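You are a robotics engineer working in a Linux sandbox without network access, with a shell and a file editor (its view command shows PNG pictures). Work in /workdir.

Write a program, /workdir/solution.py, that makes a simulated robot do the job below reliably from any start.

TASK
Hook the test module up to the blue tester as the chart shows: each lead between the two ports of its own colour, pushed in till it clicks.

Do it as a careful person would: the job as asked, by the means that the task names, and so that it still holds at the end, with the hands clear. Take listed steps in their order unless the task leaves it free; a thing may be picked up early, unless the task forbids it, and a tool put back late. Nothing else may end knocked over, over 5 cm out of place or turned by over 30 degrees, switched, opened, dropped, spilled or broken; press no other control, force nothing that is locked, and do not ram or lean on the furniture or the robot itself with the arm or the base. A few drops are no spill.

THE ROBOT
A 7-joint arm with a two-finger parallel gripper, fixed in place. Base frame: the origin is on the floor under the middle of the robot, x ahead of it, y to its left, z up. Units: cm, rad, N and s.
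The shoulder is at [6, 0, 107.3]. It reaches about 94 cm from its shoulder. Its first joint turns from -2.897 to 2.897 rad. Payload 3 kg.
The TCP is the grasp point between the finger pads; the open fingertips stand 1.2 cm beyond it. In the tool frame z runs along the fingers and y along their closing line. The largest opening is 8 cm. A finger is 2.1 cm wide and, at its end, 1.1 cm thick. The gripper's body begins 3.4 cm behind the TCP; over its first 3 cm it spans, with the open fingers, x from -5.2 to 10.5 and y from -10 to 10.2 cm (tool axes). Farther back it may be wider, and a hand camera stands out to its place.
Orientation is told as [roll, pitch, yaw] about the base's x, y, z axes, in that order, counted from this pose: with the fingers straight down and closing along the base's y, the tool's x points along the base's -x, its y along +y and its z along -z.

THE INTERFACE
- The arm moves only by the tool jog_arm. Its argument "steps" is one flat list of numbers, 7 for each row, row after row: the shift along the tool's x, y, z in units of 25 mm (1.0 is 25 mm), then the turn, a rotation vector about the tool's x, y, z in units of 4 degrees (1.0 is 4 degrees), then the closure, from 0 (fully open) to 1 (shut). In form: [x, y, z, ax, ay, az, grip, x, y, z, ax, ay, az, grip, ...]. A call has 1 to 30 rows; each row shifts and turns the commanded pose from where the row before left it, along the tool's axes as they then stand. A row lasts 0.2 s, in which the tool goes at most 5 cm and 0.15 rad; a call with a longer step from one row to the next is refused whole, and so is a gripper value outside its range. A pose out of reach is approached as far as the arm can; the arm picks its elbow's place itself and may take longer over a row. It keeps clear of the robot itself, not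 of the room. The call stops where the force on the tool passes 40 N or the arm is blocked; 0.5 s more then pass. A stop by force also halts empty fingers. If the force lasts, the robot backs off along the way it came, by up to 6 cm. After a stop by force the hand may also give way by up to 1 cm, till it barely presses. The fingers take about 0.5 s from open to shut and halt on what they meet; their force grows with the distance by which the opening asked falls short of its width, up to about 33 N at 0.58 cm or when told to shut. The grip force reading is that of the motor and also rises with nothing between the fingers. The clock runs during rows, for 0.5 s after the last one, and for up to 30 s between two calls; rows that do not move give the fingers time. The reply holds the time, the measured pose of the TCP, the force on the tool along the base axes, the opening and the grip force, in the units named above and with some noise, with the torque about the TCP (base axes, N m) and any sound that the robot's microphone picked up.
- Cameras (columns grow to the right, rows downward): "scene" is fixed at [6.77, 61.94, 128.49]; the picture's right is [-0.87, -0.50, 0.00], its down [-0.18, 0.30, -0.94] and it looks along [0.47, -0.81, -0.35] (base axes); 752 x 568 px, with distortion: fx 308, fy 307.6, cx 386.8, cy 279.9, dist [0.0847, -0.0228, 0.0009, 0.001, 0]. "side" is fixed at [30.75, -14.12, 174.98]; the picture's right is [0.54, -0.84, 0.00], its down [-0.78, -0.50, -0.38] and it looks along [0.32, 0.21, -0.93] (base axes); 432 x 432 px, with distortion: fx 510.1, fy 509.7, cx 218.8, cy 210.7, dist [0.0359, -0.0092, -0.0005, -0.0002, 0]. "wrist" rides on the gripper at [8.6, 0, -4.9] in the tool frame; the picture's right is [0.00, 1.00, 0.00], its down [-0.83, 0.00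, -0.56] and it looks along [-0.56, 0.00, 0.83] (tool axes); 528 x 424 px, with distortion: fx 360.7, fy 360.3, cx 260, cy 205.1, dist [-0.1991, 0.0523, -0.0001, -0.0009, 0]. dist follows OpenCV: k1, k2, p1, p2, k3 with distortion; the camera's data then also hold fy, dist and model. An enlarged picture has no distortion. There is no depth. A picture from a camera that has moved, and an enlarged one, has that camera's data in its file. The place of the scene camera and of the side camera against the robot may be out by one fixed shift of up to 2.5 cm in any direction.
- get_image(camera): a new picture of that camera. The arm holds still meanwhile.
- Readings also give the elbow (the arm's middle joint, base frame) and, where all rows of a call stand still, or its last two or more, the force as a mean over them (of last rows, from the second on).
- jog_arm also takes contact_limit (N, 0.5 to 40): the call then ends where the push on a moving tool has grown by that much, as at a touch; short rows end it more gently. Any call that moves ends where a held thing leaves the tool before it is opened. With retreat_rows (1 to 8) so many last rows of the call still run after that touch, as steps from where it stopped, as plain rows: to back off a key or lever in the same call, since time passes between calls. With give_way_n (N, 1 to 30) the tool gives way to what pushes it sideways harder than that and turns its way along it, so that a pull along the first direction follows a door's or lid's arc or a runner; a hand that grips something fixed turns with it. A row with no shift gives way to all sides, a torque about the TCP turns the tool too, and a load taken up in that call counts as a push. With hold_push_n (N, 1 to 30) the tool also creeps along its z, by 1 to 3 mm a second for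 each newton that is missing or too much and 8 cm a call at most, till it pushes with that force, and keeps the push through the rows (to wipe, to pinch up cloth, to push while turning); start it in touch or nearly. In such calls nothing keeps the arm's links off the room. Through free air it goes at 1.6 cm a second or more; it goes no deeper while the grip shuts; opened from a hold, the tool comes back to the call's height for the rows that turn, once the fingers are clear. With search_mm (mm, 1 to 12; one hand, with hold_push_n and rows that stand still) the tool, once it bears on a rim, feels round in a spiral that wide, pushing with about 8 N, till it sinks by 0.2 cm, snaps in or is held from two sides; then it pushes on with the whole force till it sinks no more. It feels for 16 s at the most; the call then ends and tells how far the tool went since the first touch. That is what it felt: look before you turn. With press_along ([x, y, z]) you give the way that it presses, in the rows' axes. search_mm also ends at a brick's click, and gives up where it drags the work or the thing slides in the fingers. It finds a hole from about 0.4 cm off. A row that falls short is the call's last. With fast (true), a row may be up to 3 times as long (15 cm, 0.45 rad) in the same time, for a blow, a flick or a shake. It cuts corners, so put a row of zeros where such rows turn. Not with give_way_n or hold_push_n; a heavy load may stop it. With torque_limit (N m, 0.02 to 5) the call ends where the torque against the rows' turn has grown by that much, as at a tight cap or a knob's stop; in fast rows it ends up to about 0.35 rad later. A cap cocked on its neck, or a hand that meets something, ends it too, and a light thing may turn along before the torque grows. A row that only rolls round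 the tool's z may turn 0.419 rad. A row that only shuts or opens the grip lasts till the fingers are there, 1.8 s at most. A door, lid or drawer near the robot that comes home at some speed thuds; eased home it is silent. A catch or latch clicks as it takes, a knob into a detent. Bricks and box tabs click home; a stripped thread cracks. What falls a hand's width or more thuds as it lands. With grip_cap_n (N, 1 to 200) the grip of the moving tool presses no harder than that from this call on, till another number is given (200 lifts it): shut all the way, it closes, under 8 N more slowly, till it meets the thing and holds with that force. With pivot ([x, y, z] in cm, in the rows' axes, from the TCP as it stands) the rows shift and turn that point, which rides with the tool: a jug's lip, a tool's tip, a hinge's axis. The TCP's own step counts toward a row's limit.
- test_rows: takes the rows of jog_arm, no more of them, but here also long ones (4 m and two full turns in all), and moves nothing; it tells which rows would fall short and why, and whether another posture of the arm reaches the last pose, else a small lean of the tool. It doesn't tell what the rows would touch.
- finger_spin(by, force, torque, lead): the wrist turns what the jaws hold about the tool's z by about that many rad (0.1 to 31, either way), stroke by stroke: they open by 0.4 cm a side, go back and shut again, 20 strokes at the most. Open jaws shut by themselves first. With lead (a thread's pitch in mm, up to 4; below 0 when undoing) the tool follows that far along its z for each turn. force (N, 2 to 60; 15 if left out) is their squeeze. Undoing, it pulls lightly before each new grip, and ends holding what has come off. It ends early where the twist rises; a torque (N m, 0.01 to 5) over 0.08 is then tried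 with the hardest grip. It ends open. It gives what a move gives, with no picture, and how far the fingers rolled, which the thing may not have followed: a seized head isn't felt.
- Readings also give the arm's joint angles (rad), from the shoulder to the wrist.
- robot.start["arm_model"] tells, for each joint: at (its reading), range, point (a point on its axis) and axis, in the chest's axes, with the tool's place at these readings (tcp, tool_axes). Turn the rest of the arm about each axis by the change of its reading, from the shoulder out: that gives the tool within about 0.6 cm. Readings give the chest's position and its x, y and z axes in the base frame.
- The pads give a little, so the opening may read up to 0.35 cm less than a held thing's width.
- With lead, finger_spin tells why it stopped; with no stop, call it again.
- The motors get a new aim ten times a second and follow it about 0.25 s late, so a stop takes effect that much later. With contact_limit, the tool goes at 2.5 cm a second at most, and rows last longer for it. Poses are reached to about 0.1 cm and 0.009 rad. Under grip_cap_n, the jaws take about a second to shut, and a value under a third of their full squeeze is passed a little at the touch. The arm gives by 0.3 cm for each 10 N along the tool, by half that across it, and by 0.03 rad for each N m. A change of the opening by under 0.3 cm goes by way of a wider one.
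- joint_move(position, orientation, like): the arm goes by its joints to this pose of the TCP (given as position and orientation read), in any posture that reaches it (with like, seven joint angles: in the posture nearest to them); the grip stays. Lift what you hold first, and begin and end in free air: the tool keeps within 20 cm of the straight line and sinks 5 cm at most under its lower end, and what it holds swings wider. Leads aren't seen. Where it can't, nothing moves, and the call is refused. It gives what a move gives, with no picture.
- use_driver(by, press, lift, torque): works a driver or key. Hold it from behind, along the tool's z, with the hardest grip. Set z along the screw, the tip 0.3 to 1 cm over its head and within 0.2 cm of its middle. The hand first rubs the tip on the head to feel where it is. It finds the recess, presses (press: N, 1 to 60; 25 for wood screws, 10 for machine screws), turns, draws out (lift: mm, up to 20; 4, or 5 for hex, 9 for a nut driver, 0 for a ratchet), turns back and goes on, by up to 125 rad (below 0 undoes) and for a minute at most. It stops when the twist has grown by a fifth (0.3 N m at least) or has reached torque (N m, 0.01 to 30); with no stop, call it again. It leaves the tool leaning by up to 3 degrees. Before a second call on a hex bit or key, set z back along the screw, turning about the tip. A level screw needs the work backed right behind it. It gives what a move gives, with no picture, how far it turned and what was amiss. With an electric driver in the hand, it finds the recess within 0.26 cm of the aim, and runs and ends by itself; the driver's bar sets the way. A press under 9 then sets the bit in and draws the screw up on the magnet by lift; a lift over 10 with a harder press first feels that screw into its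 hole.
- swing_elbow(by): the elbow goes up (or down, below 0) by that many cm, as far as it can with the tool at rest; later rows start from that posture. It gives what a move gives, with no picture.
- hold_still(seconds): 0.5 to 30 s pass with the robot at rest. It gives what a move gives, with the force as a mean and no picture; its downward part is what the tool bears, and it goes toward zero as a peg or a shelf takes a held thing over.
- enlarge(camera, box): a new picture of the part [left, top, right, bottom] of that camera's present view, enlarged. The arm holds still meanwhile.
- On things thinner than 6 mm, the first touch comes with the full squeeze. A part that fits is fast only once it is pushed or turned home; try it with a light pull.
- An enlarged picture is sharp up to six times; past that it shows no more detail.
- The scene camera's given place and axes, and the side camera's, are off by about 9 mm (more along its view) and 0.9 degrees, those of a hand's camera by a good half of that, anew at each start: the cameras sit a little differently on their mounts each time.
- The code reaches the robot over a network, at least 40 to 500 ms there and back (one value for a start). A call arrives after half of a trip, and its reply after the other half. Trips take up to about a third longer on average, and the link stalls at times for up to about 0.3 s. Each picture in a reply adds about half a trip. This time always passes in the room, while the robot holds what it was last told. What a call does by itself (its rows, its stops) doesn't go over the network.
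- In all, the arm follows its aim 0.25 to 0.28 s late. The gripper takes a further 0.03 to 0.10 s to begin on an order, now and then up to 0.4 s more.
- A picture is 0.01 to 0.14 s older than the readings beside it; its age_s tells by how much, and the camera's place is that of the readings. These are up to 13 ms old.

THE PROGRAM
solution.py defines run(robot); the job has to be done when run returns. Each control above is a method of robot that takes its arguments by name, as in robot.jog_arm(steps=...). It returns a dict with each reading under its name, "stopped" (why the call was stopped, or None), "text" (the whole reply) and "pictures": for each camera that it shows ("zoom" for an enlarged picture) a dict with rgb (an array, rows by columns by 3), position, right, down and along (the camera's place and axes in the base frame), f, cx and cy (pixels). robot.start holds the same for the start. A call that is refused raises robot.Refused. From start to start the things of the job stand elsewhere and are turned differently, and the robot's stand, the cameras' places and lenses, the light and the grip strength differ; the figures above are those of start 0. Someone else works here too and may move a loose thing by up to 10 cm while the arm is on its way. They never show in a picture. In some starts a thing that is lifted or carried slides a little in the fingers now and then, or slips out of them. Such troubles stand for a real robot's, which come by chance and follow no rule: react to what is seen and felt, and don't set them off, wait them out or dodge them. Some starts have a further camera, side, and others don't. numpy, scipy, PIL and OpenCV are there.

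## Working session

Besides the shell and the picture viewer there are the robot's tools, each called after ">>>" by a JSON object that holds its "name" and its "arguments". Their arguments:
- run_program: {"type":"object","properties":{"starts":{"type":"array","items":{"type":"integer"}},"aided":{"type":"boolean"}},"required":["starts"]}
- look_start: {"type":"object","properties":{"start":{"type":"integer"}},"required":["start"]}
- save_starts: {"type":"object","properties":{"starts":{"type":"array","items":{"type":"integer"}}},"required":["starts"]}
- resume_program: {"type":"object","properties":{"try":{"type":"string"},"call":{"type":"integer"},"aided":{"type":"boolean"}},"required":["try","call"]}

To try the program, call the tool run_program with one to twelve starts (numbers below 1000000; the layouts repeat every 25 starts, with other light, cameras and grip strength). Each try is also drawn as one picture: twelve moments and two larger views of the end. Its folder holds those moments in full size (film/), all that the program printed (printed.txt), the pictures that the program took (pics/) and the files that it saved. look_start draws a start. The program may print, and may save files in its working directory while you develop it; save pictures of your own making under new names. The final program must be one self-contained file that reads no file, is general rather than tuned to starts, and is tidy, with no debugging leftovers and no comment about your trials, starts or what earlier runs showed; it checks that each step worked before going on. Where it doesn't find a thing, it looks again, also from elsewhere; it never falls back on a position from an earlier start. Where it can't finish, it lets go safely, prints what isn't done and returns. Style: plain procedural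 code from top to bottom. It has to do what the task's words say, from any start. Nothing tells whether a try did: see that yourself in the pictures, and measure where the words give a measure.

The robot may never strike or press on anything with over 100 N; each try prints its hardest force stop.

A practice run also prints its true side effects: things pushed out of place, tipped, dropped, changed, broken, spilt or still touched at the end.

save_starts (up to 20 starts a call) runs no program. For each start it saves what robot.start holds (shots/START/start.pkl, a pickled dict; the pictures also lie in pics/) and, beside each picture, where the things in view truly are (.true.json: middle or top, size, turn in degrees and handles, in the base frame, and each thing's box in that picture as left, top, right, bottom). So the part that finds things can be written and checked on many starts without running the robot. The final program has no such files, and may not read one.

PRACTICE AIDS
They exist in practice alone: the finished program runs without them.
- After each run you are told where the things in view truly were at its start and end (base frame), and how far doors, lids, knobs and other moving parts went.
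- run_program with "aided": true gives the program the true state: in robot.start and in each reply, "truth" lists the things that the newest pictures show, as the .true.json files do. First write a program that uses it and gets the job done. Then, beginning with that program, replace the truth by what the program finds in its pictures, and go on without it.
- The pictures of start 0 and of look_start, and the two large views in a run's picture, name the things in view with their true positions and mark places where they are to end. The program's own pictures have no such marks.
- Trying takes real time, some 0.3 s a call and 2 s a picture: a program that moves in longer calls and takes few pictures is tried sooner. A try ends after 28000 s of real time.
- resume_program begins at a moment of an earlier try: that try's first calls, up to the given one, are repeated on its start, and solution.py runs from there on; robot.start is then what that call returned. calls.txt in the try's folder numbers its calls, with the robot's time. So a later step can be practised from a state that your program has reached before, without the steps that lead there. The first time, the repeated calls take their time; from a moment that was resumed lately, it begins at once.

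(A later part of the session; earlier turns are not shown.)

View /tmp/m_scene0.png

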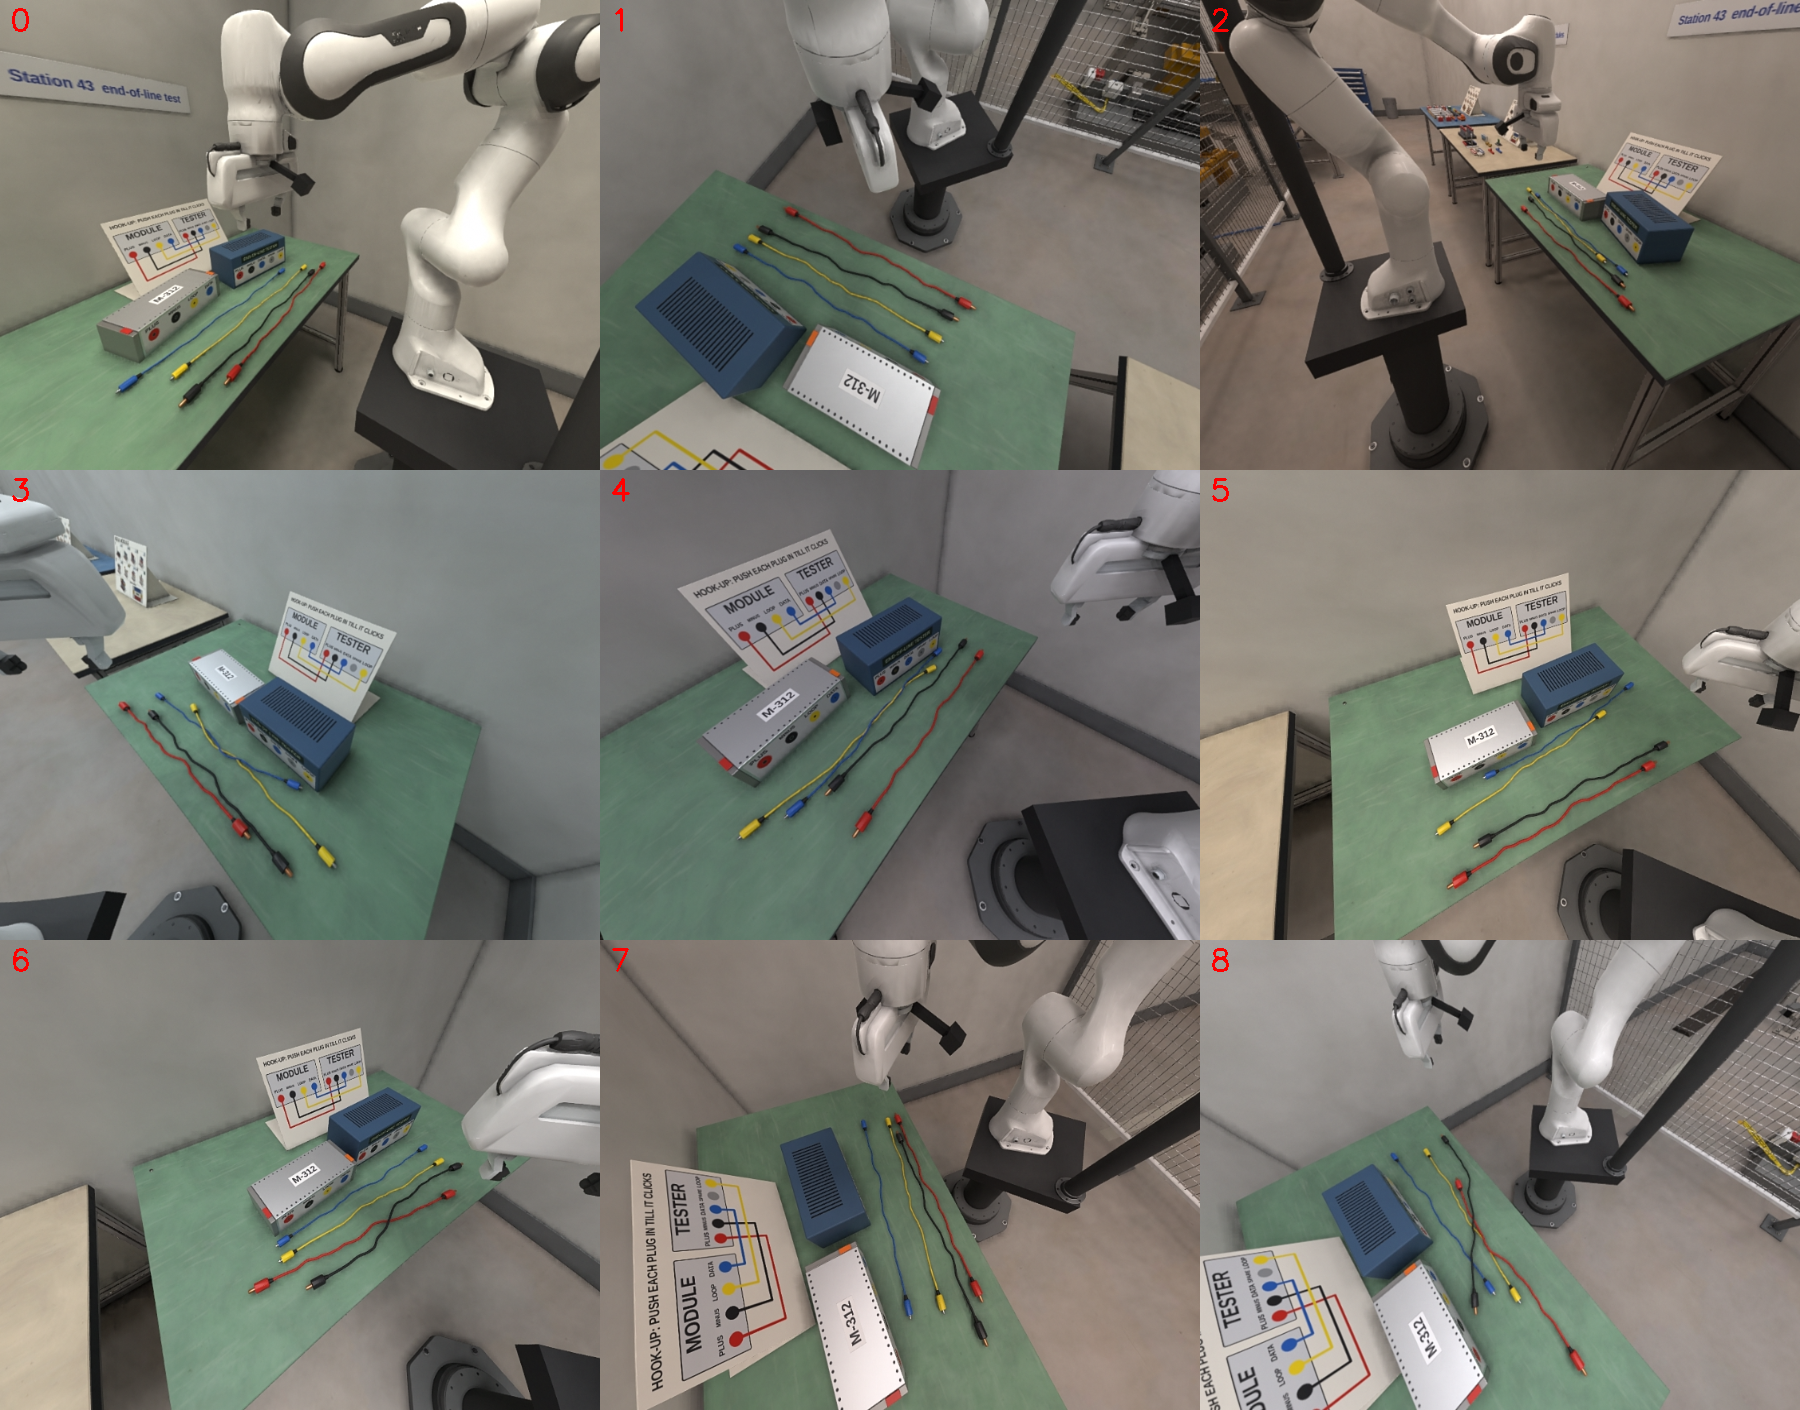

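View /tmp/m_wrist0.png

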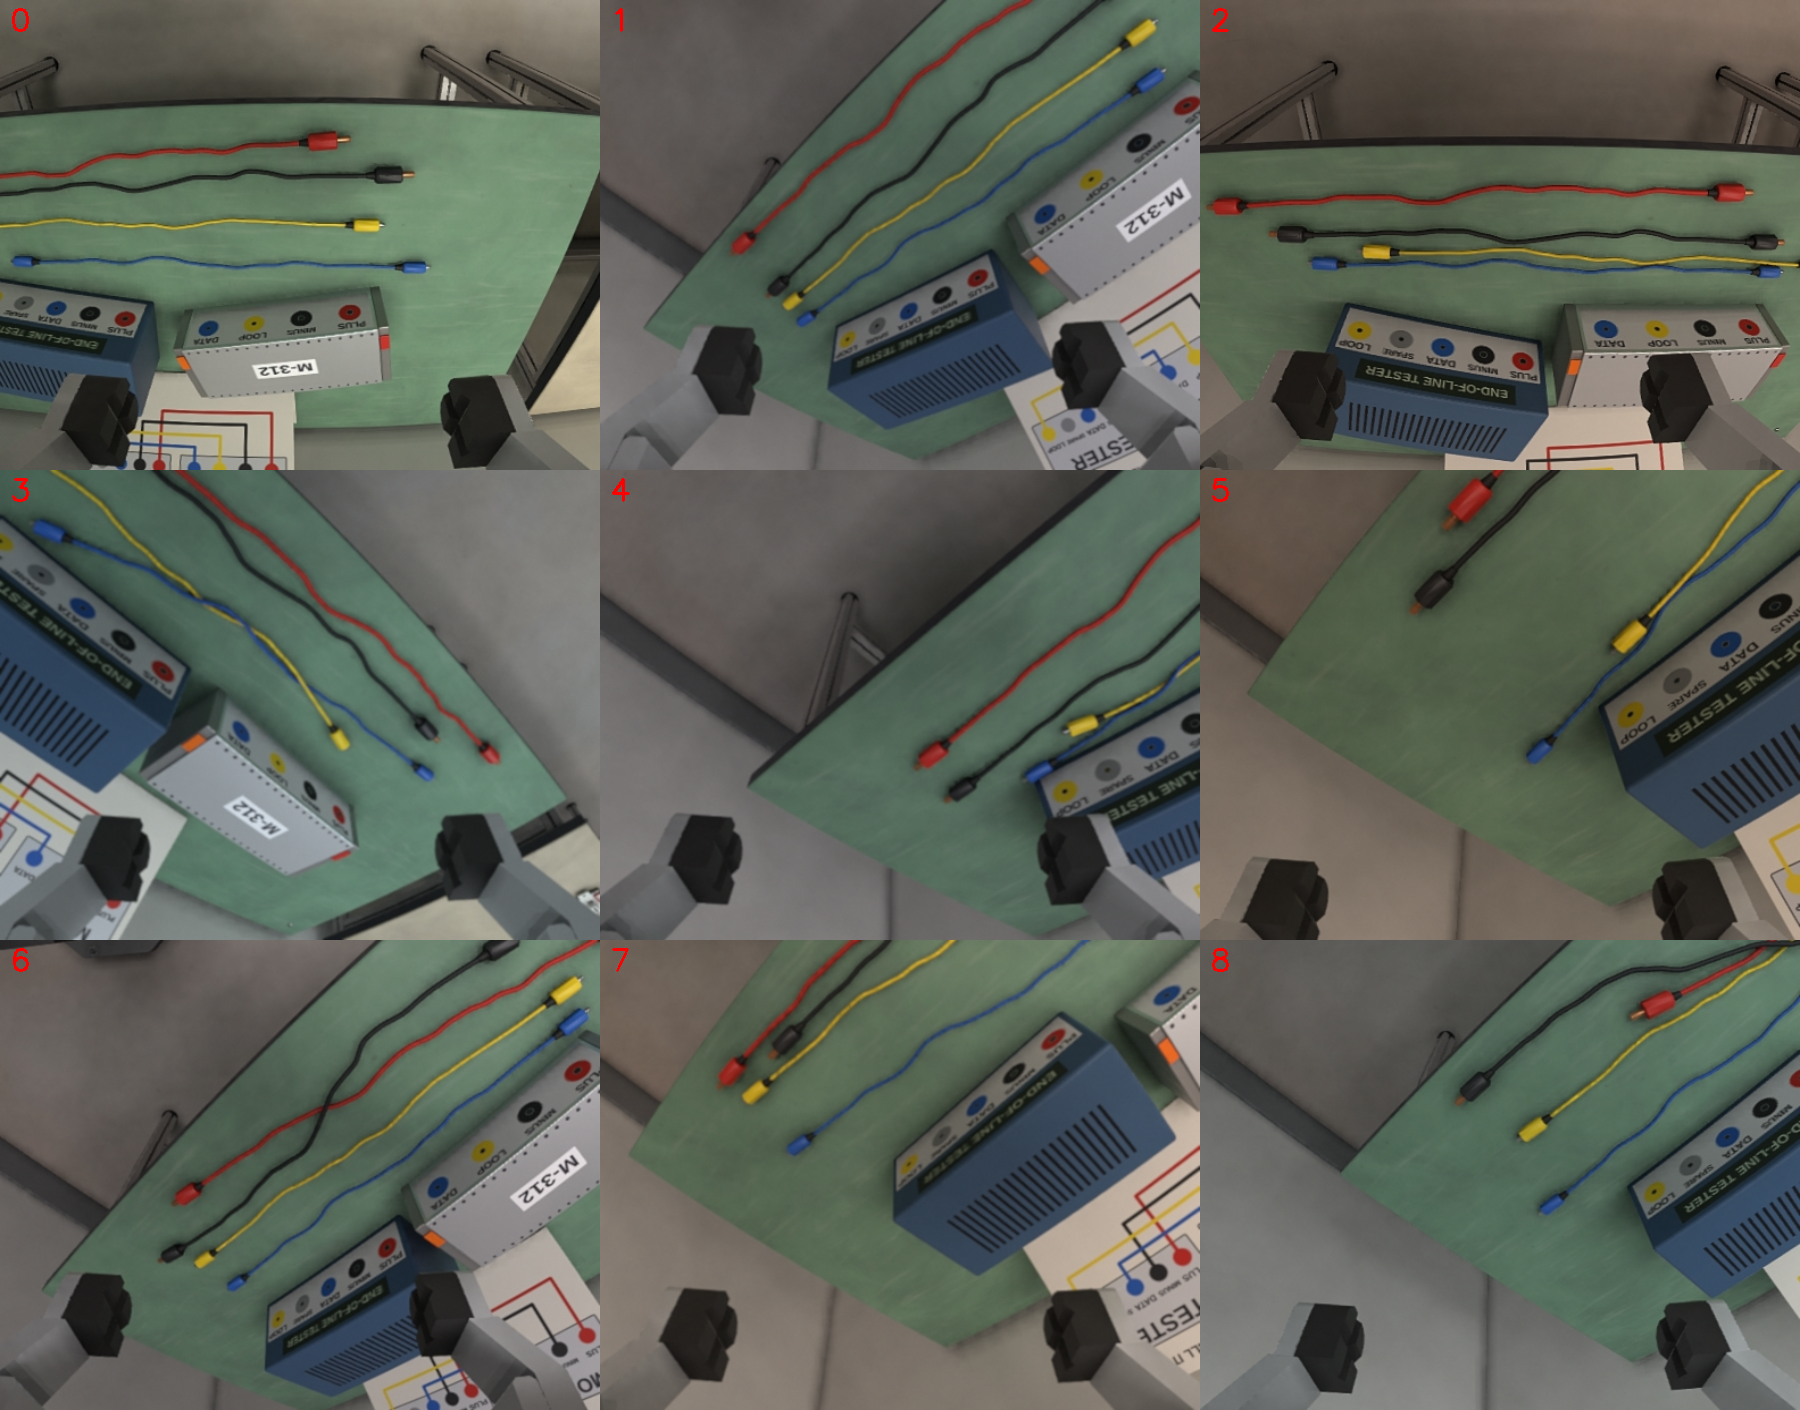

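View /tmp/m_side0.png

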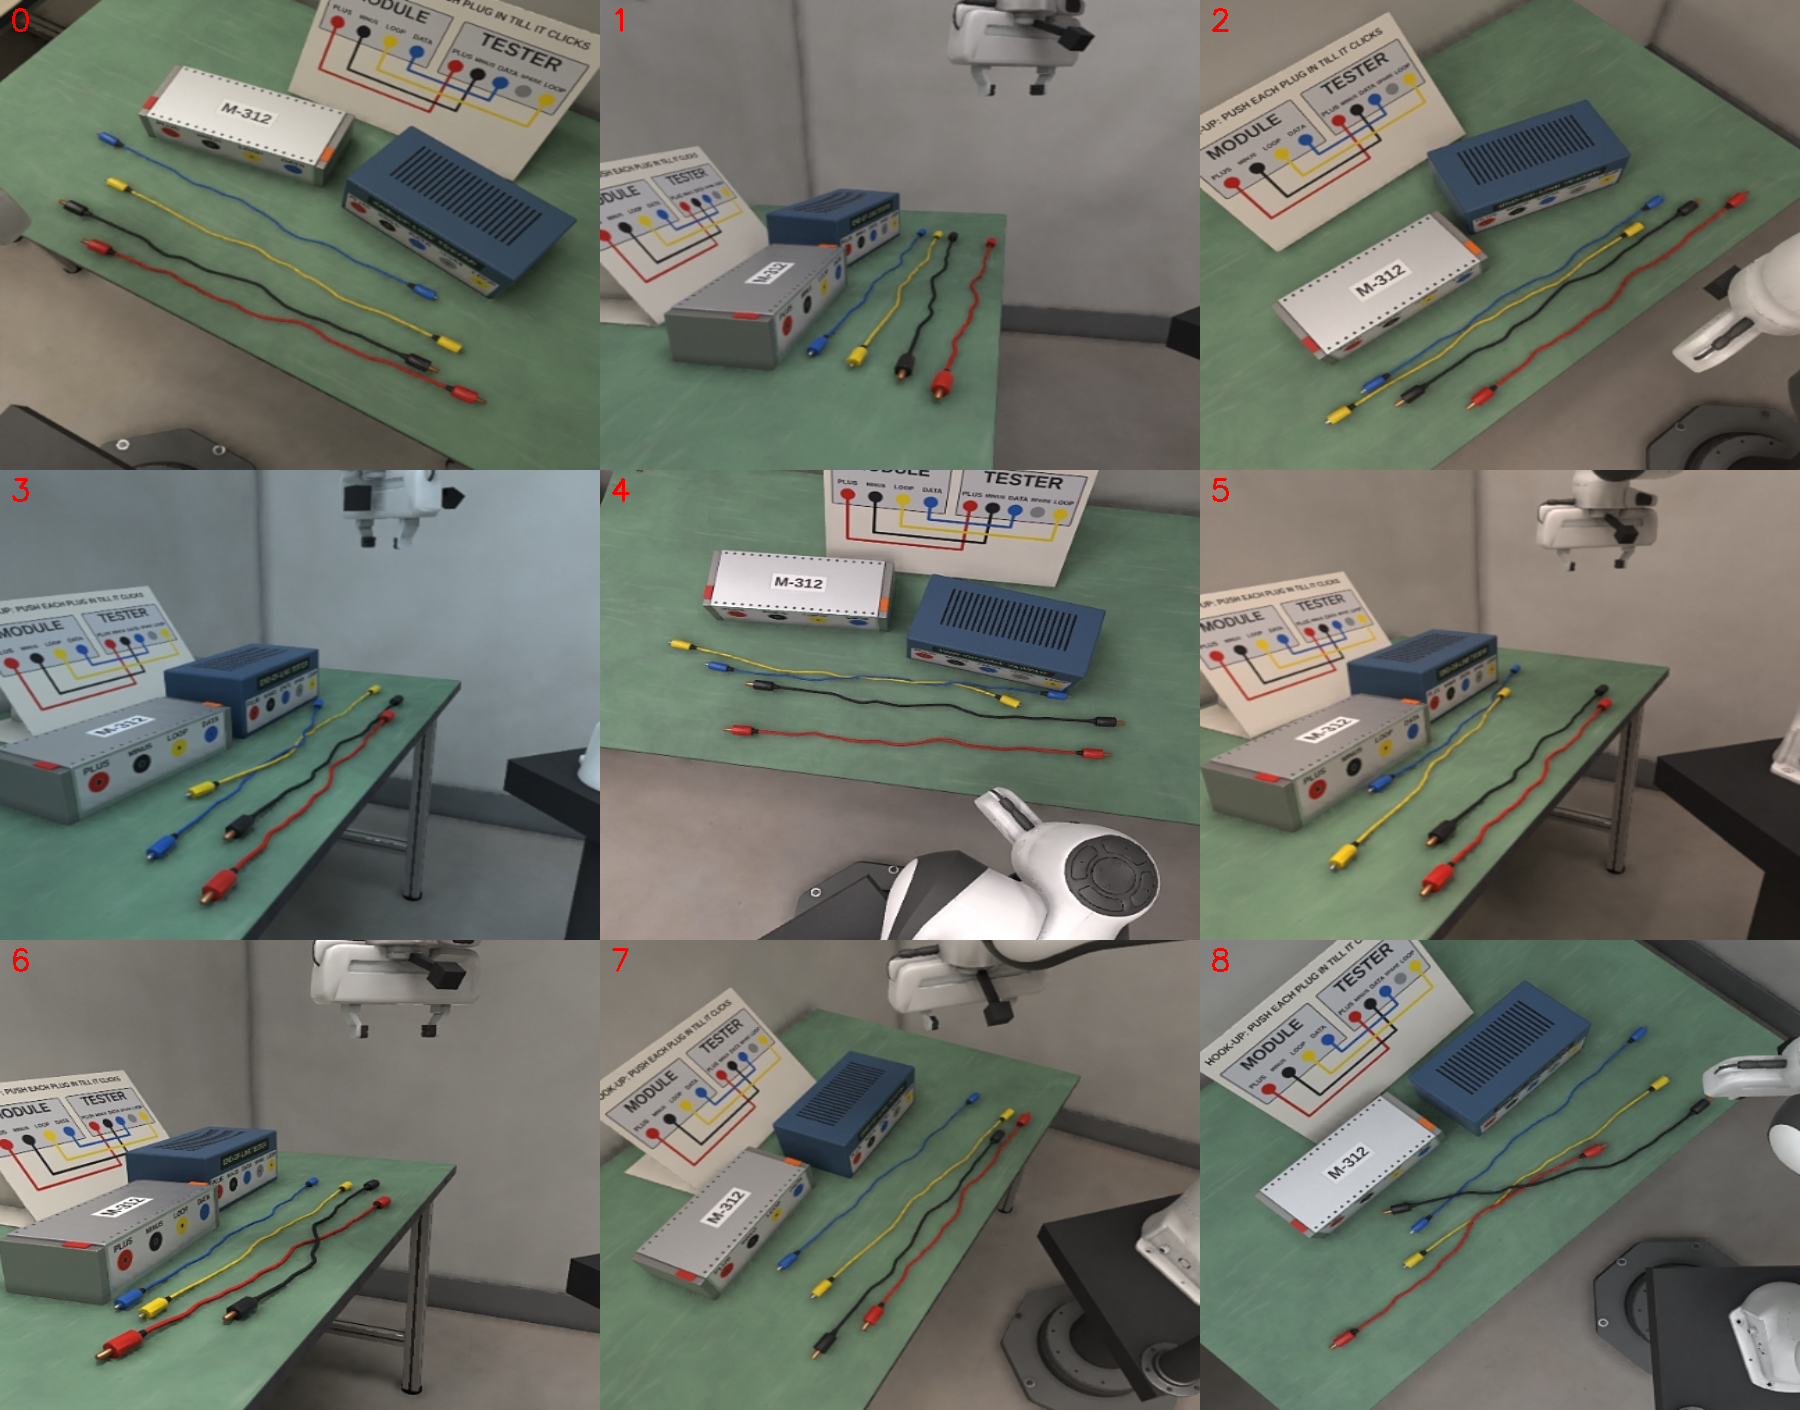

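```bash
cd /workdir; cat > /tmp/a.py <<'E'
import pickle, numpy as np, cv2, json, glob
from scipy.spatial.transform import Rotation as R
names=set()
for i in range(30):
    s=pickle.load(open(f'shots/{i}/start.pkl','rb'))
    th={}
    for f in glob.glob(f'shots/{i}/pics/*true.json'):
        for t in json.load(open(f))['things']:
            th[(t['name'],tuple(t['centre']))]=t; names.add(t['name'])
    w=s['pictures']['wrist']; R0=np.diag([-1,1,-1.])
    print(i,'chest',s['chest position'],'cam',np.round(R0@(w['position']-s['position']),1),np.round(R0@w['along'],2), np.round(R0@w['right'],2),'q',s['joint angles'])
    print('    ',' '.join(f"{k[0][0:3]}{k[1]}" for k in sorted(th) if 'plug' in k[0]))
print(names)
ims=[]
for i in range(9,25):
    s=pickle.load(open(f'shots/{i}/start.pkl','rb'))
    im=cv2.resize(s['pictures']['scene']['rgb'][:,:,::-1].copy(),(470,355)); cv2.putText(im,str(i),(10,30),0,1,(0,0,255),2); ims.append(im)
cv2.imwrite('/tmp/m.png',np.vstack([np.hstack(ims[j:j+4]) for j in (0,4,8,12)]))
E
python3 /tmp/a.py
```

```text
0 chest [0.0, -0.0, 107.31] cam [ 8.5 -0.  -4.9] [-0.56  0.    0.83] [ 0.  1. -0.] q [0.667, -0.492, 0.037, 2.358, 0.019, 1.276, 0.695]
     bla(49.6, 37.8, 75.0) bla(52.2, -21.8, 75.0) blu(64.1, -15.9, 74.8) blu(64.8, 43.1, 74.8) red(45.2, 29.6, 75.0) red(50.9, -29.7, 75.0) yel(57.3, 35.4, 74.8) yel(57.4, -23.6, 74.8)
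1 chest [-0.0, 0.0, 107.31] cam [ 8.7 -0.  -4.8] [-0.56 -0.    0.83] [-0.  1.  0.] q [0.915, -0.251, 0.019, 2.157, 0.005, 1.236, 0.932]
     bla(24.8, 62.4, 75.0) bla(67.4, 20.7, 75.0) blu(35.6, 68.4, 74.8) blu(74.5, 24.2, 74.8) red(19.1, 61.3, 75.0) red(59.1, 17.1, 75.0) yel(30.2, 65.7, 74.8) yel(70.4, 22.7, 74.8)
2 chest [0.01, -0.0, 107.29] cam [ 8.5  0.  -4.9] [-0.56  0.    0.83] [ 0.  1. -0.] q [0.112, -0.55, 0.005, 2.567, 0.003, 1.122, 0.115]
     bla(61.9, -20.9, 75.0) bla(62.9, 38.7, 75.0) blu(66.7, -17.4, 74.8) blu(68.2, 41.5, 74.8) red(55.6, 31.2, 75.0) red(57.7, -28.4, 75.0) yel(64.6, -10.2, 74.8) yel(67.3, 48.7, 74.8)
3 chest [0.0, 0.0, 107.32] cam [ 8.6 -0.  -4.9] [-0.56  0.    0.83] [ 0.  1. -0.] q [-0.319, -0.684, -0.319, 2.531, -0.209, 1.278, -0.51]
     bla(15.8, -46.1, 75.0) bla(58.9, -4.9, 75.0) blu(30.8, -49.3, 74.8) blu(67.4, -3.8, 74.8) red(22.7, -37.2, 75.0) red(63.9, 5.9, 75.0) yel(15.9, -55.3, 74.8) yel(60.3, -17.0, 74.9)
4 chest [0.01, -0.0, 107.31] cam [ 8.6  0.  -4.9] [-0.56  0.    0.83] [-0.  1. -0.] q [0.429, -0.597, 0.024, 2.693, 0.016, 1.045, 0.442]
     bla(24.8, 65.1, 75.0) bla(67.9, 24.1, 75.0) blu(21.0, 73.1, 74.8) blu(64.8, 33.8, 74.8) red(16.4, 58.8, 75.0) red(61.7, 20.0, 75.0) yel(18.5, 81.2, 74.8) yel(57.4, 37.4, 74.8)
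5 chest [-0.01, -0.01, 107.3] cam [ 8.6 -0.  -4.9] [-0.56 -0.    0.83] [-0.  1.  0.] q [0.515, -0.377, 0.003, 2.489, 0.002, 1.03, 0.518]
     bla(4.3, 57.6, 75.0) bla(46.4, 15.4, 75.0) blu(19.6, 62.2, 74.8) blu(66.1, 26.2, 74.8) red(-4.4, 60.1, 75.0) red(38.6, 18.9, 75.0) yel(3.3, 68.7, 74.8) yel(50.9, 34.1, 74.8)
6 chest [0.01, 0.0, 107.3] cam [ 8.6  0.  -4.9] [-0.56 -0.    0.83] [-0.  1.  0.] q [1.178, -0.216, 0.003, 2.194, 0.0, 1.166, 1.182]
     bla(16.8, 66.9, 75.0) bla(60.2, 27.4, 75.0) blu(24.5, 77.5, 74.8) blu(67.1, 36.7, 74.8) red(13.5, 79.8, 75.0) red(48.5, 31.7, 75.0) yel(21.0, 75.4, 74.8) yel(61.4, 32.4, 74.8)
7 chest [0.01, 0.03, 107.3] cam [ 8.6  0.  -4.9] [-0.56 -0.    0.83] [-0.  1.  0.] q [0.775, -0.36, 0.026, 2.222, 0.01, 1.279, 0.796]
     bla(1.9, 63.8, 75.0) bla(42.0, 19.7, 75.0) blu(20.2, 66.1, 74.8) blu(56.4, 19.5, 74.8) red(4.8, 55.6, 75.0) red(45.7, 12.3, 75.0) yel(12.7, 61.9, 74.8) yel(48.5, 15.0, 74.8)
8 chest [-0.01, 0.01, 107.3] cam [ 8.6 -0.  -4.9] [-0.56 -0.    0.83] [-0.  1.  0.] q [0.346, -0.48, 0.009, 2.384, 0.005, 1.237, 0.353]
     bla(30.2, 65.1, 75.0) bla(52.6, 11.2, 75.0) blu(26.6, 61.4, 74.8) blu(70.1, 21.5, 74.8) red(2.6, 74.2, 75.0) red(42.6, 30.8, 75.0) yel(19.1, 62.4, 74.8) yel(58.1, 18.3, 74.8)
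9 chest [0.01, 0.01, 107.31] cam [ 8.6 -0.1 -4.9] [-0.56  0.    0.83] [ 0.  1. -0.] q [1.155, -0.084, 0.01, 1.99, 0.002, 1.236, 1.166]
     bla(14.4, 55.2, 75.0) bla(58.1, 14.7, 75.0) blu(25.2, 70.1, 74.8) blu(59.5, 22.5, 74.8) red(8.3, 54.4, 75.0) red(50.5, 12.3, 75.0) yel(7.5, 70.2, 74.8) yel(54.9, 35.5, 74.8)
10 chest [0.0, 0.01, 107.31] cam [ 8.6 -0.  -4.9] [-0.56 -0.    0.83] [0. 1. 0.] q [1.302, -0.248, 0.124, 2.168, 0.031, 1.22, 1.41]
     bla(16.7, 62.1, 75.0) bla(61.7, 23.6, 75.0) blu(11.7, 71.5, 74.8) blu(56.5, 33.4, 74.8) red(3.6, 78.7, 75.0) red(37.1, 29.5, 75.0) yel(4.9, 70.8, 74.8) yel(49.0, 31.6, 74.8)
11 chest [0.01, 0.0, 107.31] cam [ 8.6 -0.1 -4.9] [-0.56  0.    0.83] [ 0.  1. -0.] q [1.445, -0.037, 0.026, 1.946, 0.002, 1.23, 1.47]
     bla(6.4, 78.7, 75.0) bla(40.0, 29.5, 75.0) blu(22.8, 67.1, 74.8) blu(63.0, 24.0, 74.8) red(3.2, 59.5, 75.0) red(46.0, 18.0, 75.0) yel(16.8, 66.8, 74.8) yel(54.6, 21.6, 74.8)
12 chest [-0.02, 0.0, 107.29] cam [ 8.6  0.  -4.9] [-0.56  0.    0.83] [-0.  1. -0.] q [0.309, -0.59, -0.016, 2.635, -0.01, 1.094, 0.3]
     bla(14.3, 62.0, 75.0) bla(59.1, 22.6, 75.0) blu(21.0, 70.0, 74.8) blu(64.1, 30.0, 74.8) red(11.9, 77.4, 75.0) red(51.0, 32.5, 75.0) yel(17.0, 78.9, 74.8) yel(55.0, 34.3, 74.9)
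13 chest [0.0, 0.0, 107.3] cam [ 8.6  0.1 -4.9] [-0.56  0.    0.83] [-0.  1. -0.] q [0.588, -0.12, 0.002, 2.258, 0.0, 1.004, 0.588]
     bla(-1.4, 62.2, 75.0) bla(40.8, 20.1, 75.0) blu(2.9, 68.1, 74.8) blu(50.5, 33.6, 74.8) red(13.3, 62.6, 75.0) red(52.4, 17.8, 75.0) yel(7.9, 77.2, 74.8) yel(50.2, 40.7, 74.9)
14 chest [0.0, -0.02, 107.29] cam [ 8.6  0.  -4.9] [-0.56 -0.    0.83] [0. 1. 0.] q [0.78, -0.368, 0.026, 2.231, 0.01, 1.279, 0.801]
     bla(48.5, 26.9, 75.0) bla(51.8, -32.3, 75.0) blu(65.1, 30.1, 74.9) blu(68.5, -28.8, 74.8) red(49.8, 39.4, 75.0) red(52.7, -20.1, 75.0) yel(64.3, -7.9, 74.8) yel(68.9, 50.8, 74.8)
15 chest [-0.02, -0.01, 107.29] cam [ 8.7  0.  -4.9] [-0.56  0.    0.83] [ 0.  1. -0.] q [1.045, -0.082, 0.031, 2.07, 0.003, 1.154, 1.075]
     bla(13.8, 63.0, 75.0) bla(53.7, 18.8, 75.0) blu(17.7, 72.7, 74.8) blu(60.8, 32.5, 74.8) red(7.4, 75.0, 75.0) red(54.6, 41.2, 75.0) yel(21.7, 64.5, 74.8) yel(63.2, 22.6, 74.8)
16 chest [-0.01, 0.01, 107.31] cam [ 8.6 -0.  -4.9] [-0.56  0.    0.83] [ 0.  1. -0.] q [-0.257, -0.688, -0.115, 2.56, -0.077, 1.269, -0.323]
     bla(51.4, 21.9, 75.0) bla(60.8, -36.5, 75.0) blu(62.3, -27.5, 74.8) blu(64.6, 31.4, 74.8) red(54.9, -17.9, 75.0) red(57.3, 41.7, 75.0) yel(52.1, -31.1, 74.8) yel(69.3, 20.6, 74.9)
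17 chest [-0.0, 0.01, 107.3] cam [ 8.6 -0.  -4.9] [-0.56 -0.    0.83] [0. 1. 0.] q [0.152, -0.374, 0.019, 2.457, 0.009, 1.058, 0.166]
     bla(46.7, -32.0, 75.0) bla(50.2, 27.5, 75.0) blu(61.1, 34.2, 74.8) blu(61.8, -24.7, 74.8) red(53.8, -17.7, 75.0) red(58.2, 41.8, 75.0) yel(50.8, -33.8, 74.8) yel(54.7, 25.0, 74.8)
18 chest [0.02, 0.01, 107.29] cam [ 8.6  0.  -4.9] [-0.56 -0.    0.83] [-0.  1.  0.] q [0.853, -0.257, 0.953, 2.225, 0.237, 1.079, 1.677]
     bla(-32.8, 50.2, 75.0) bla(26.7, 49.2, 75.0) blu(-13.3, 58.0, 74.8) blu(44.7, 49.6, 74.8) red(-25.8, 46.2, 75.0) red(33.8, 45.7, 75.0) yel(-24.0, 54.0, 74.8) yel(34.4, 55.7, 74.8)
19 chest [-0.0, -0.02, 107.32] cam [ 8.7 -0.  -4.9] [-0.56 -0.    0.83] [-0.  1.  0.] q [1.365, -0.323, 0.019, 2.354, 0.007, 1.108, 1.381]
     bla(15.4, 70.1, 75.0) bla(57.2, 27.6, 75.0) blu(24.8, 74.1, 74.8) blu(67.4, 33.4, 74.8) red(21.0, 62.0, 75.0) red(60.7, 17.5, 75.0) yel(25.1, 65.1, 74.8) yel(65.4, 22.1, 74.8)
20 chest [0.0, -0.0, 107.3] cam [ 8.6 -0.  -4.9] [-0.56 -0.    0.83] [-0.  1.  0.] q [1.178, -0.654, 0.012, 2.601, 0.009, 1.196, 1.185]
     bla(9.2, 67.4, 75.0) bla(48.2, 22.4, 75.0) blu(15.3, 67.4, 74.9) blu(59.8, 28.8, 74.8) red(9.2, 79.7, 75.0) red(43.2, 30.8, 75.0) yel(21.3, 67.9, 74.8) yel(70.7, 35.6, 74.8)
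21 chest [0.0, -0.01, 107.3] cam [ 8.6 -0.1 -4.9] [-0.56  0.    0.83] [ 0.  1. -0.] q [0.613, -0.323, 0.031, 2.449, 0.012, 1.016, 0.635]
     bla(26.0, 50.0, 75.0) bla(60.8, 1.6, 75.0) blu(14.3, 58.1, 74.8) blu(58.5, 19.1, 74.8) red(11.7, 45.9, 75.0) red(52.8, 2.8, 75.0) yel(28.3, 55.4, 74.8) yel(68.3, 12.2, 74.8)
22 chest [0.0, 0.0, 107.3] cam [ 8.6  0.1 -4.9] [-0.56 -0.    0.83] [-0.  1.  0.] q [0.646, -0.166, 0.003, 2.032, 0.0, 1.276, 0.649]
     bla(65.1, -39.9, 75.0) bla(70.0, 19.5, 75.0) blu(60.6, -36.2, 74.8) blu(63.9, 22.6, 74.8) red(52.4, -18.6, 75.0) red(63.1, 40.1, 75.0) yel(46.2, 24.5, 74.8) yel(59.8, -29.0, 74.8)
23 chest [-0.01, 0.01, 107.3] cam [ 8.6 -0.  -4.9] [-0.56  0.    0.83] [-0.  1. -0.] q [1.234, -0.518, 0.01, 2.457, 0.005, 1.203, 1.241]
     bla(5.0, 66.4, 75.0) bla(44.2, 22.1, 75.0) blu(11.3, 68.1, 74.8) blu(55.0, 28.6, 74.8) red(9.5, 56.7, 75.0) red(50.1, 13.0, 75.0) yel(18.3, 64.5, 74.8) yel(55.2, 18.6, 74.8)
24 chest [0.01, -0.0, 107.29] cam [ 8.6  0.  -4.9] [-0.56 -0.    0.83] [-0.  1.  0.] q [0.38, -0.768, -0.161, 2.66, -0.119, 1.246, 0.302]
     bla(19.2, 77.4, 75.0) bla(56.3, 30.7, 75.0) blu(30.9, 66.3, 74.8) blu(73.0, 25.3, 74.8) red(13.7, 65.0, 75.0) red(54.7, 21.8, 75.0) yel(26.8, 53.3, 74.8) yel(76.1, 26.5, 74.8)
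25 chest [0.01, -0.01, 107.3] cam [ 8.6 -0.  -4.9] [-0.56  0.    0.83] [ 0.  1. -0.] q [0.257, -0.571, -0.824, 2.468, -0.454, 1.127, -0.276]
     bla(49.6, 37.8, 75.0) bla(52.2, -21.8, 75.0) blu(64.1, -15.9, 74.8) blu(64.8, 43.1, 74.8) red(45.2, 29.6, 75.0) red(50.9, -29.7, 75.0) yel(57.3, 35.4, 74.8) yel(57.4, -23.6, 74.8)
26 chest [0.01, -0.01, 107.29] cam [ 8.7  0.  -4.9] [-0.56 -0.    0.83] [-0.  1.  0.] q [1.054, -0.091, 0.028, 2.037, 0.003, 1.196, 1.082]
     bla(24.8, 62.4, 75.0) bla(67.4, 20.7, 75.0) blu(35.6, 68.4, 74.8) blu(74.5, 24.2, 74.8) red(19.1, 61.3, 75.0) red(59.1, 17.1, 75.0) yel(30.2, 65.7, 74.8) yel(70.4, 22.7, 74.8)
27 chest [-0.0, -0.01, 107.28] cam [ 8.6  0.  -4.9] [-0.56  0.    0.83] [ 0.  1. -0.] q [0.827, -0.48, -0.017, 2.368, -0.009, 1.253, 0.813]
     bla(61.9, -20.9, 75.0) bla(62.9, 38.7, 75.0) blu(66.7, -17.4, 74.8) blu(68.2, 41.5, 74.8) red(55.6, 31.2, 75.0) red(57.8, -28.4, 75.0) yel(64.6, -10.2, 74.8) yel(67.2, 48.7, 74.8)
28 chest [0.02, -0.02, 107.29] cam [ 8.6  0.1 -4.9] [-0.56  0.    0.83] [-0.  1. -0.] q [0.237, -0.433, -0.747, 2.257, -0.307, 1.229, -0.356]
     bla(15.8, -46.1, 75.0) bla(58.9, -4.9, 75.0) blu(30.7, -49.3, 74.8) blu(67.4, -3.8, 74.8) red(22.7, -37.2, 75.0) red(63.9, 5.9, 75.0) yel(15.9, -55.3, 74.8) yel(60.3, -17.0, 74.9)
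29 chest [-0.0, 0.0, 107.31] cam [ 8.6 -0.  -4.9] [-0.56  0.    0.83] [-0.  1. -0.] q [0.684, -0.644, -0.052, 2.492, -0.033, 1.292, 0.651]
     bla(24.8, 65.1, 75.0) bla(67.9, 24.1, 75.0) blu(21.0, 73.1, 74.8) blu(64.8, 33.8, 74.8) red(16.4, 58.8, 75.0) red(61.7, 20.0, 75.0) yel(18.5, 81.2, 74.8) yel(57.4, 37.4, 74.8)
{'red lead', 'yellow plug', 'yellow lead', 'black lead', 'blue lead', 'red plug', 'black plug', 'blue tester', 'test module', 'blue plug'}
```

View /tmp/m.png

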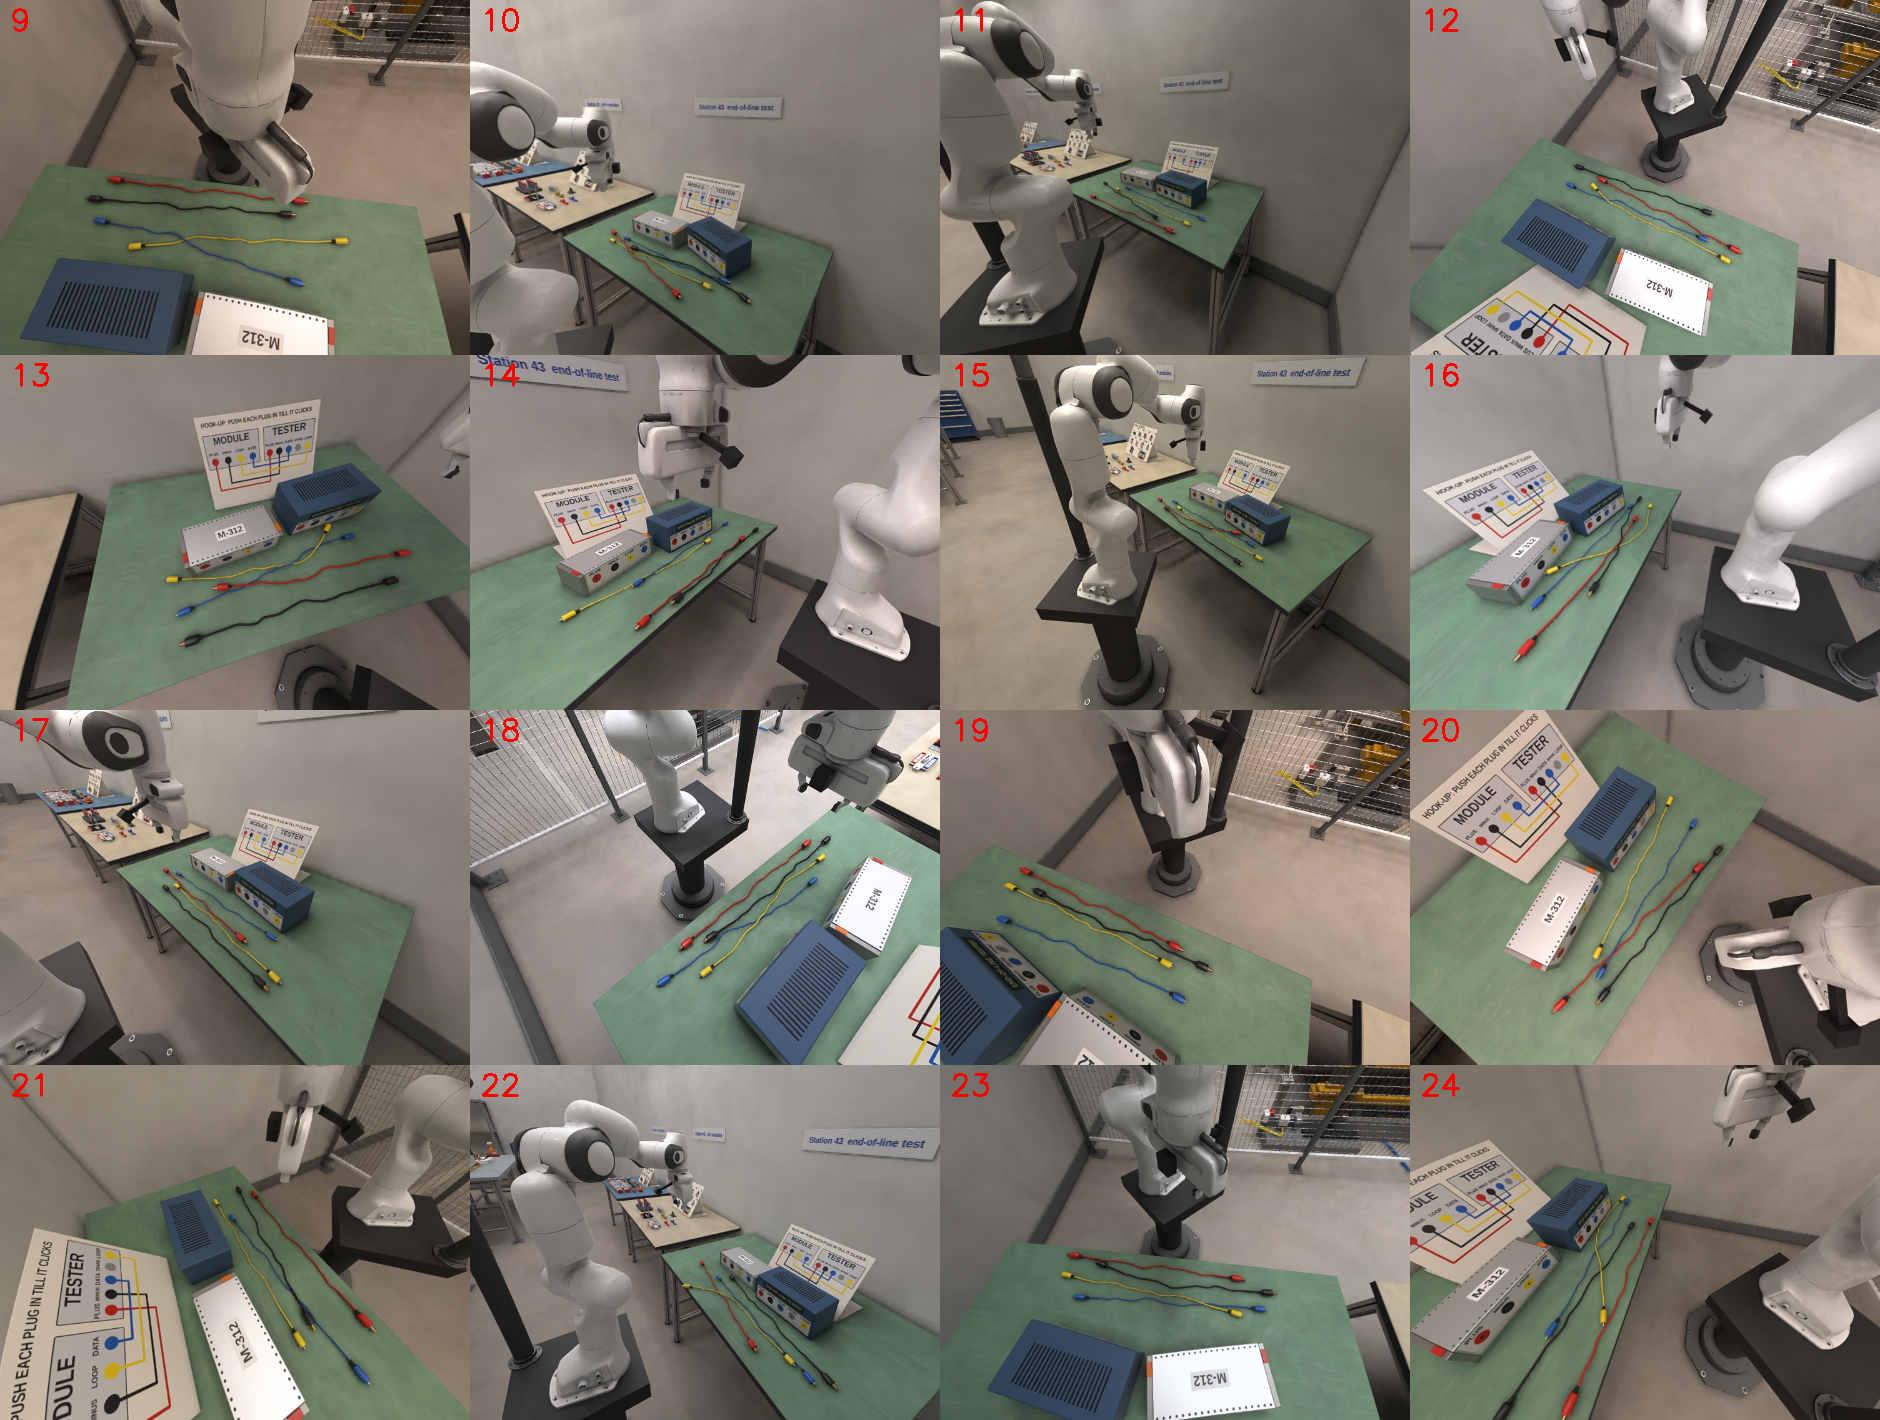

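```bash
cd /workdir; cat > /tmp/a.py <<'E'
import pickle, numpy as np, cv2, json, glob
for i in range(30):
    th={}
    for f in glob.glob(f'shots/{i}/pics/*true.json'):
        for t in json.load(open(f))['things']:
            if t['name'] in('blue tester','test module'): th[t['name']]=t
    for k,t in th.items(): print(i,{a:b for a,b in t.items() if a!='box'})
for i in range(25):
    s=pickle.load(open(f'shots/{i}/start.pkl','rb'))
    w=s['pictures']['wrist']
    print(i,w['f'],w['fy'],w['cx'],w['cy'],w['dist'])
E
python3 /tmp/a.py
```

```text
3 {'name': 'blue tester', 'centre': [43.7, -51.0, 80.5], 'size': [29.0, 15.0, 13.0], 'yaw': -137.0, 'tilt': 0, 'foot_top_z': [74.0, 87.0]}
5 {'name': 'blue tester', 'centre': [54.8, 47.4, 80.5], 'size': [29.0, 15.0, 13.0], 'yaw': -43.0, 'tilt': 0, 'foot_top_z': [74.0, 87.0]}
7 {'name': 'blue tester', 'centre': [53.8, 47.0, 80.5], 'size': [29.0, 15.0, 13.0], 'yaw': -42.0, 'tilt': 0, 'foot_top_z': [74.0, 87.0]}
9 {'name': 'test module', 'centre': [40.2, 72.6, 78.4], 'size': [31.0, 13.0, 8.8], 'yaw': -48.0, 'tilt': 0, 'foot_top_z': [74.0, 82.8]}
13 {'name': 'blue tester', 'centre': [56.3, 47.7, 80.5], 'size': [29.0, 15.0, 13.0], 'yaw': -41.0, 'tilt': 0, 'foot_top_z': [74.0, 87.0]}
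15 {'name': 'test module', 'centre': [42.3, 74.9, 78.4], 'size': [31.0, 13.0, 8.8], 'yaw': -40.0, 'tilt': 0, 'foot_top_z': [74.0, 82.8]}
15 {'name': 'blue tester', 'centre': [63.7, 47.6, 80.5], 'size': [29.0, 15.0, 13.0], 'yaw': -52.0, 'tilt': 0, 'foot_top_z': [74.0, 87.0]}
17 {'name': 'test module', 'centre': [76.0, 20.4, 78.4], 'size': [31.0, 13.0, 8.8], 'yaw': -92.0, 'tilt': 0, 'foot_top_z': [74.0, 82.8]}
17 {'name': 'blue tester', 'centre': [75.1, -13.6, 80.5], 'size': [29.0, 15.0, 13.0], 'yaw': -98.0, 'tilt': 0, 'foot_top_z': [74.0, 87.0]}
18 {'name': 'test module', 'centre': [-15.1, 73.8, 78.4], 'size': [31.0, 13.0, 8.8], 'yaw': 11.0, 'tilt': 0, 'foot_top_z': [74.0, 82.8]}
21 {'name': 'blue tester', 'centre': [66.2, 34.3, 80.5], 'size': [29.0, 15.0, 13.0], 'yaw': -49.0, 'tilt': 0, 'foot_top_z': [74.0, 87.0]}
21 {'name': 'test module', 'centre': [42.8, 60.6, 78.4], 'size': [31.0, 13.0, 8.8], 'yaw': -46.0, 'tilt': 0, 'foot_top_z': [74.0, 82.8]}
26 {'name': 'test module', 'centre': [49.2, 68.9, 78.4], 'size': [31.0, 13.0, 8.8], 'yaw': -45.0, 'tilt': 0, 'foot_top_z': [74.0, 82.8]}
28 {'name': 'blue tester', 'centre': [43.7, -51.0, 80.5], 'size': [29.0, 15.0, 13.0], 'yaw': -137.0, 'tilt': 0, 'foot_top_z': [74.0, 87.0]}
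28 {'name': 'test module', 'centre': [68.1, -28.3, 78.4], 'size': [31.0, 13.0, 8.8], 'yaw': -142.0, 'tilt': 0, 'foot_top_z': [74.0, 82.8]}
0 360.7 360.3 260.0 205.1 [-1.991e-01  5.230e-02 -1.000e-04 -9.000e-04  0.000e+00]
1 360.7 360.3 260.0 205.1 [-1.991e-01  5.230e-02 -1.000e-04 -9.000e-04  0.000e+00]
2 360.7 360.3 260.0 205.1 [-1.991e-01  5.230e-02 -1.000e-04 -9.000e-04  0.000e+00]
3 360.7 360.3 260.0 205.1 [-1.991e-01  5.230e-02 -1.000e-04 -9.000e-04  0.000e+00]
4 360.7 360.3 260.0 205.1 [-1.991e-01  5.230e-02 -1.000e-04 -9.000e-04  0.000e+00]
5 360.7 360.3 260.0 205.1 [-1.991e-01  5.230e-02 -1.000e-04 -9.000e-04  0.000e+00]
6 360.7 360.3 260.0 205.1 [-1.991e-01  5.230e-02 -1.000e-04 -9.000e-04  0.000e+00]
7 360.7 360.3 260.0 205.1 [-1.991e-01  5.230e-02 -1.000e-04 -9.000e-04  0.000e+00]
8 360.7 360.3 260.0 205.1 [-1.991e-01  5.230e-02 -1.000e-04 -9.000e-04  0.000e+00]
9 360.7 360.3 260.0 205.1 [-1.991e-01  5.230e-02 -1.000e-04 -9.000e-04  0.000e+00]
10 360.7 360.3 260.0 205.1 [-1.991e-01  5.230e-02 -1.000e-04 -9.000e-04  0.000e+00]
11 360.7 360.3 260.0 205.1 [-1.991e-01  5.230e-02 -1.000e-04 -9.000e-04  0.000e+00]
12 360.7 360.3 260.0 205.1 [-1.991e-01  5.230e-02 -1.000e-04 -9.000e-04  0.000e+00]
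13 360.7 360.3 260.0 205.1 [-1.991e-01  5.230e-02 -1.000e-04 -9.000e-04  0.000e+00]
14 360.7 360.3 260.0 205.1 [-1.991e-01  5.230e-02 -1.000e-04 -9.000e-04  0.000e+00]
15 360.7 360.3 260.0 205.1 [-1.991e-01  5.230e-02 -1.000e-04 -9.000e-04  0.000e+00]
16 360.7 360.3 260.0 205.1 [-1.991e-01  5.230e-02 -1.000e-04 -9.000e-04  0.000e+00]
17 360.7 360.3 260.0 205.1 [-1.991e-01  5.230e-02 -1.000e-04 -9.000e-04  0.000e+00]
18 360.7 360.3 260.0 205.1 [-1.991e-01  5.230e-02 -1.000e-04 -9.000e-04  0.000e+00]
19 360.7 360.3 260.0 205.1 [-1.991e-01  5.230e-02 -1.000e-04 -9.000e-04  0.000e+00]
20 360.7 360.3 260.0 205.1 [-1.991e-01  5.230e-02 -1.000e-04 -9.000e-04  0.000e+00]
21 360.7 360.3 260.0 205.1 [-1.991e-01  5.230e-02 -1.000e-04 -9.000e-04  0.000e+00]
22 360.7 360.3 260.0 205.1 [-1.991e-01  5.230e-02 -1.000e-04 -9.000e-04  0.000e+00]
23 360.7 360.3 260.0 205.1 [-1.991e-01  5.230e-02 -1.000e-04 -9.000e-04  0.000e+00]
24 360.7 360.3 260.0 205.1 [-1.991e-01  5.230e-02 -1.000e-04 -9.000e-04  0.000e+00]
```

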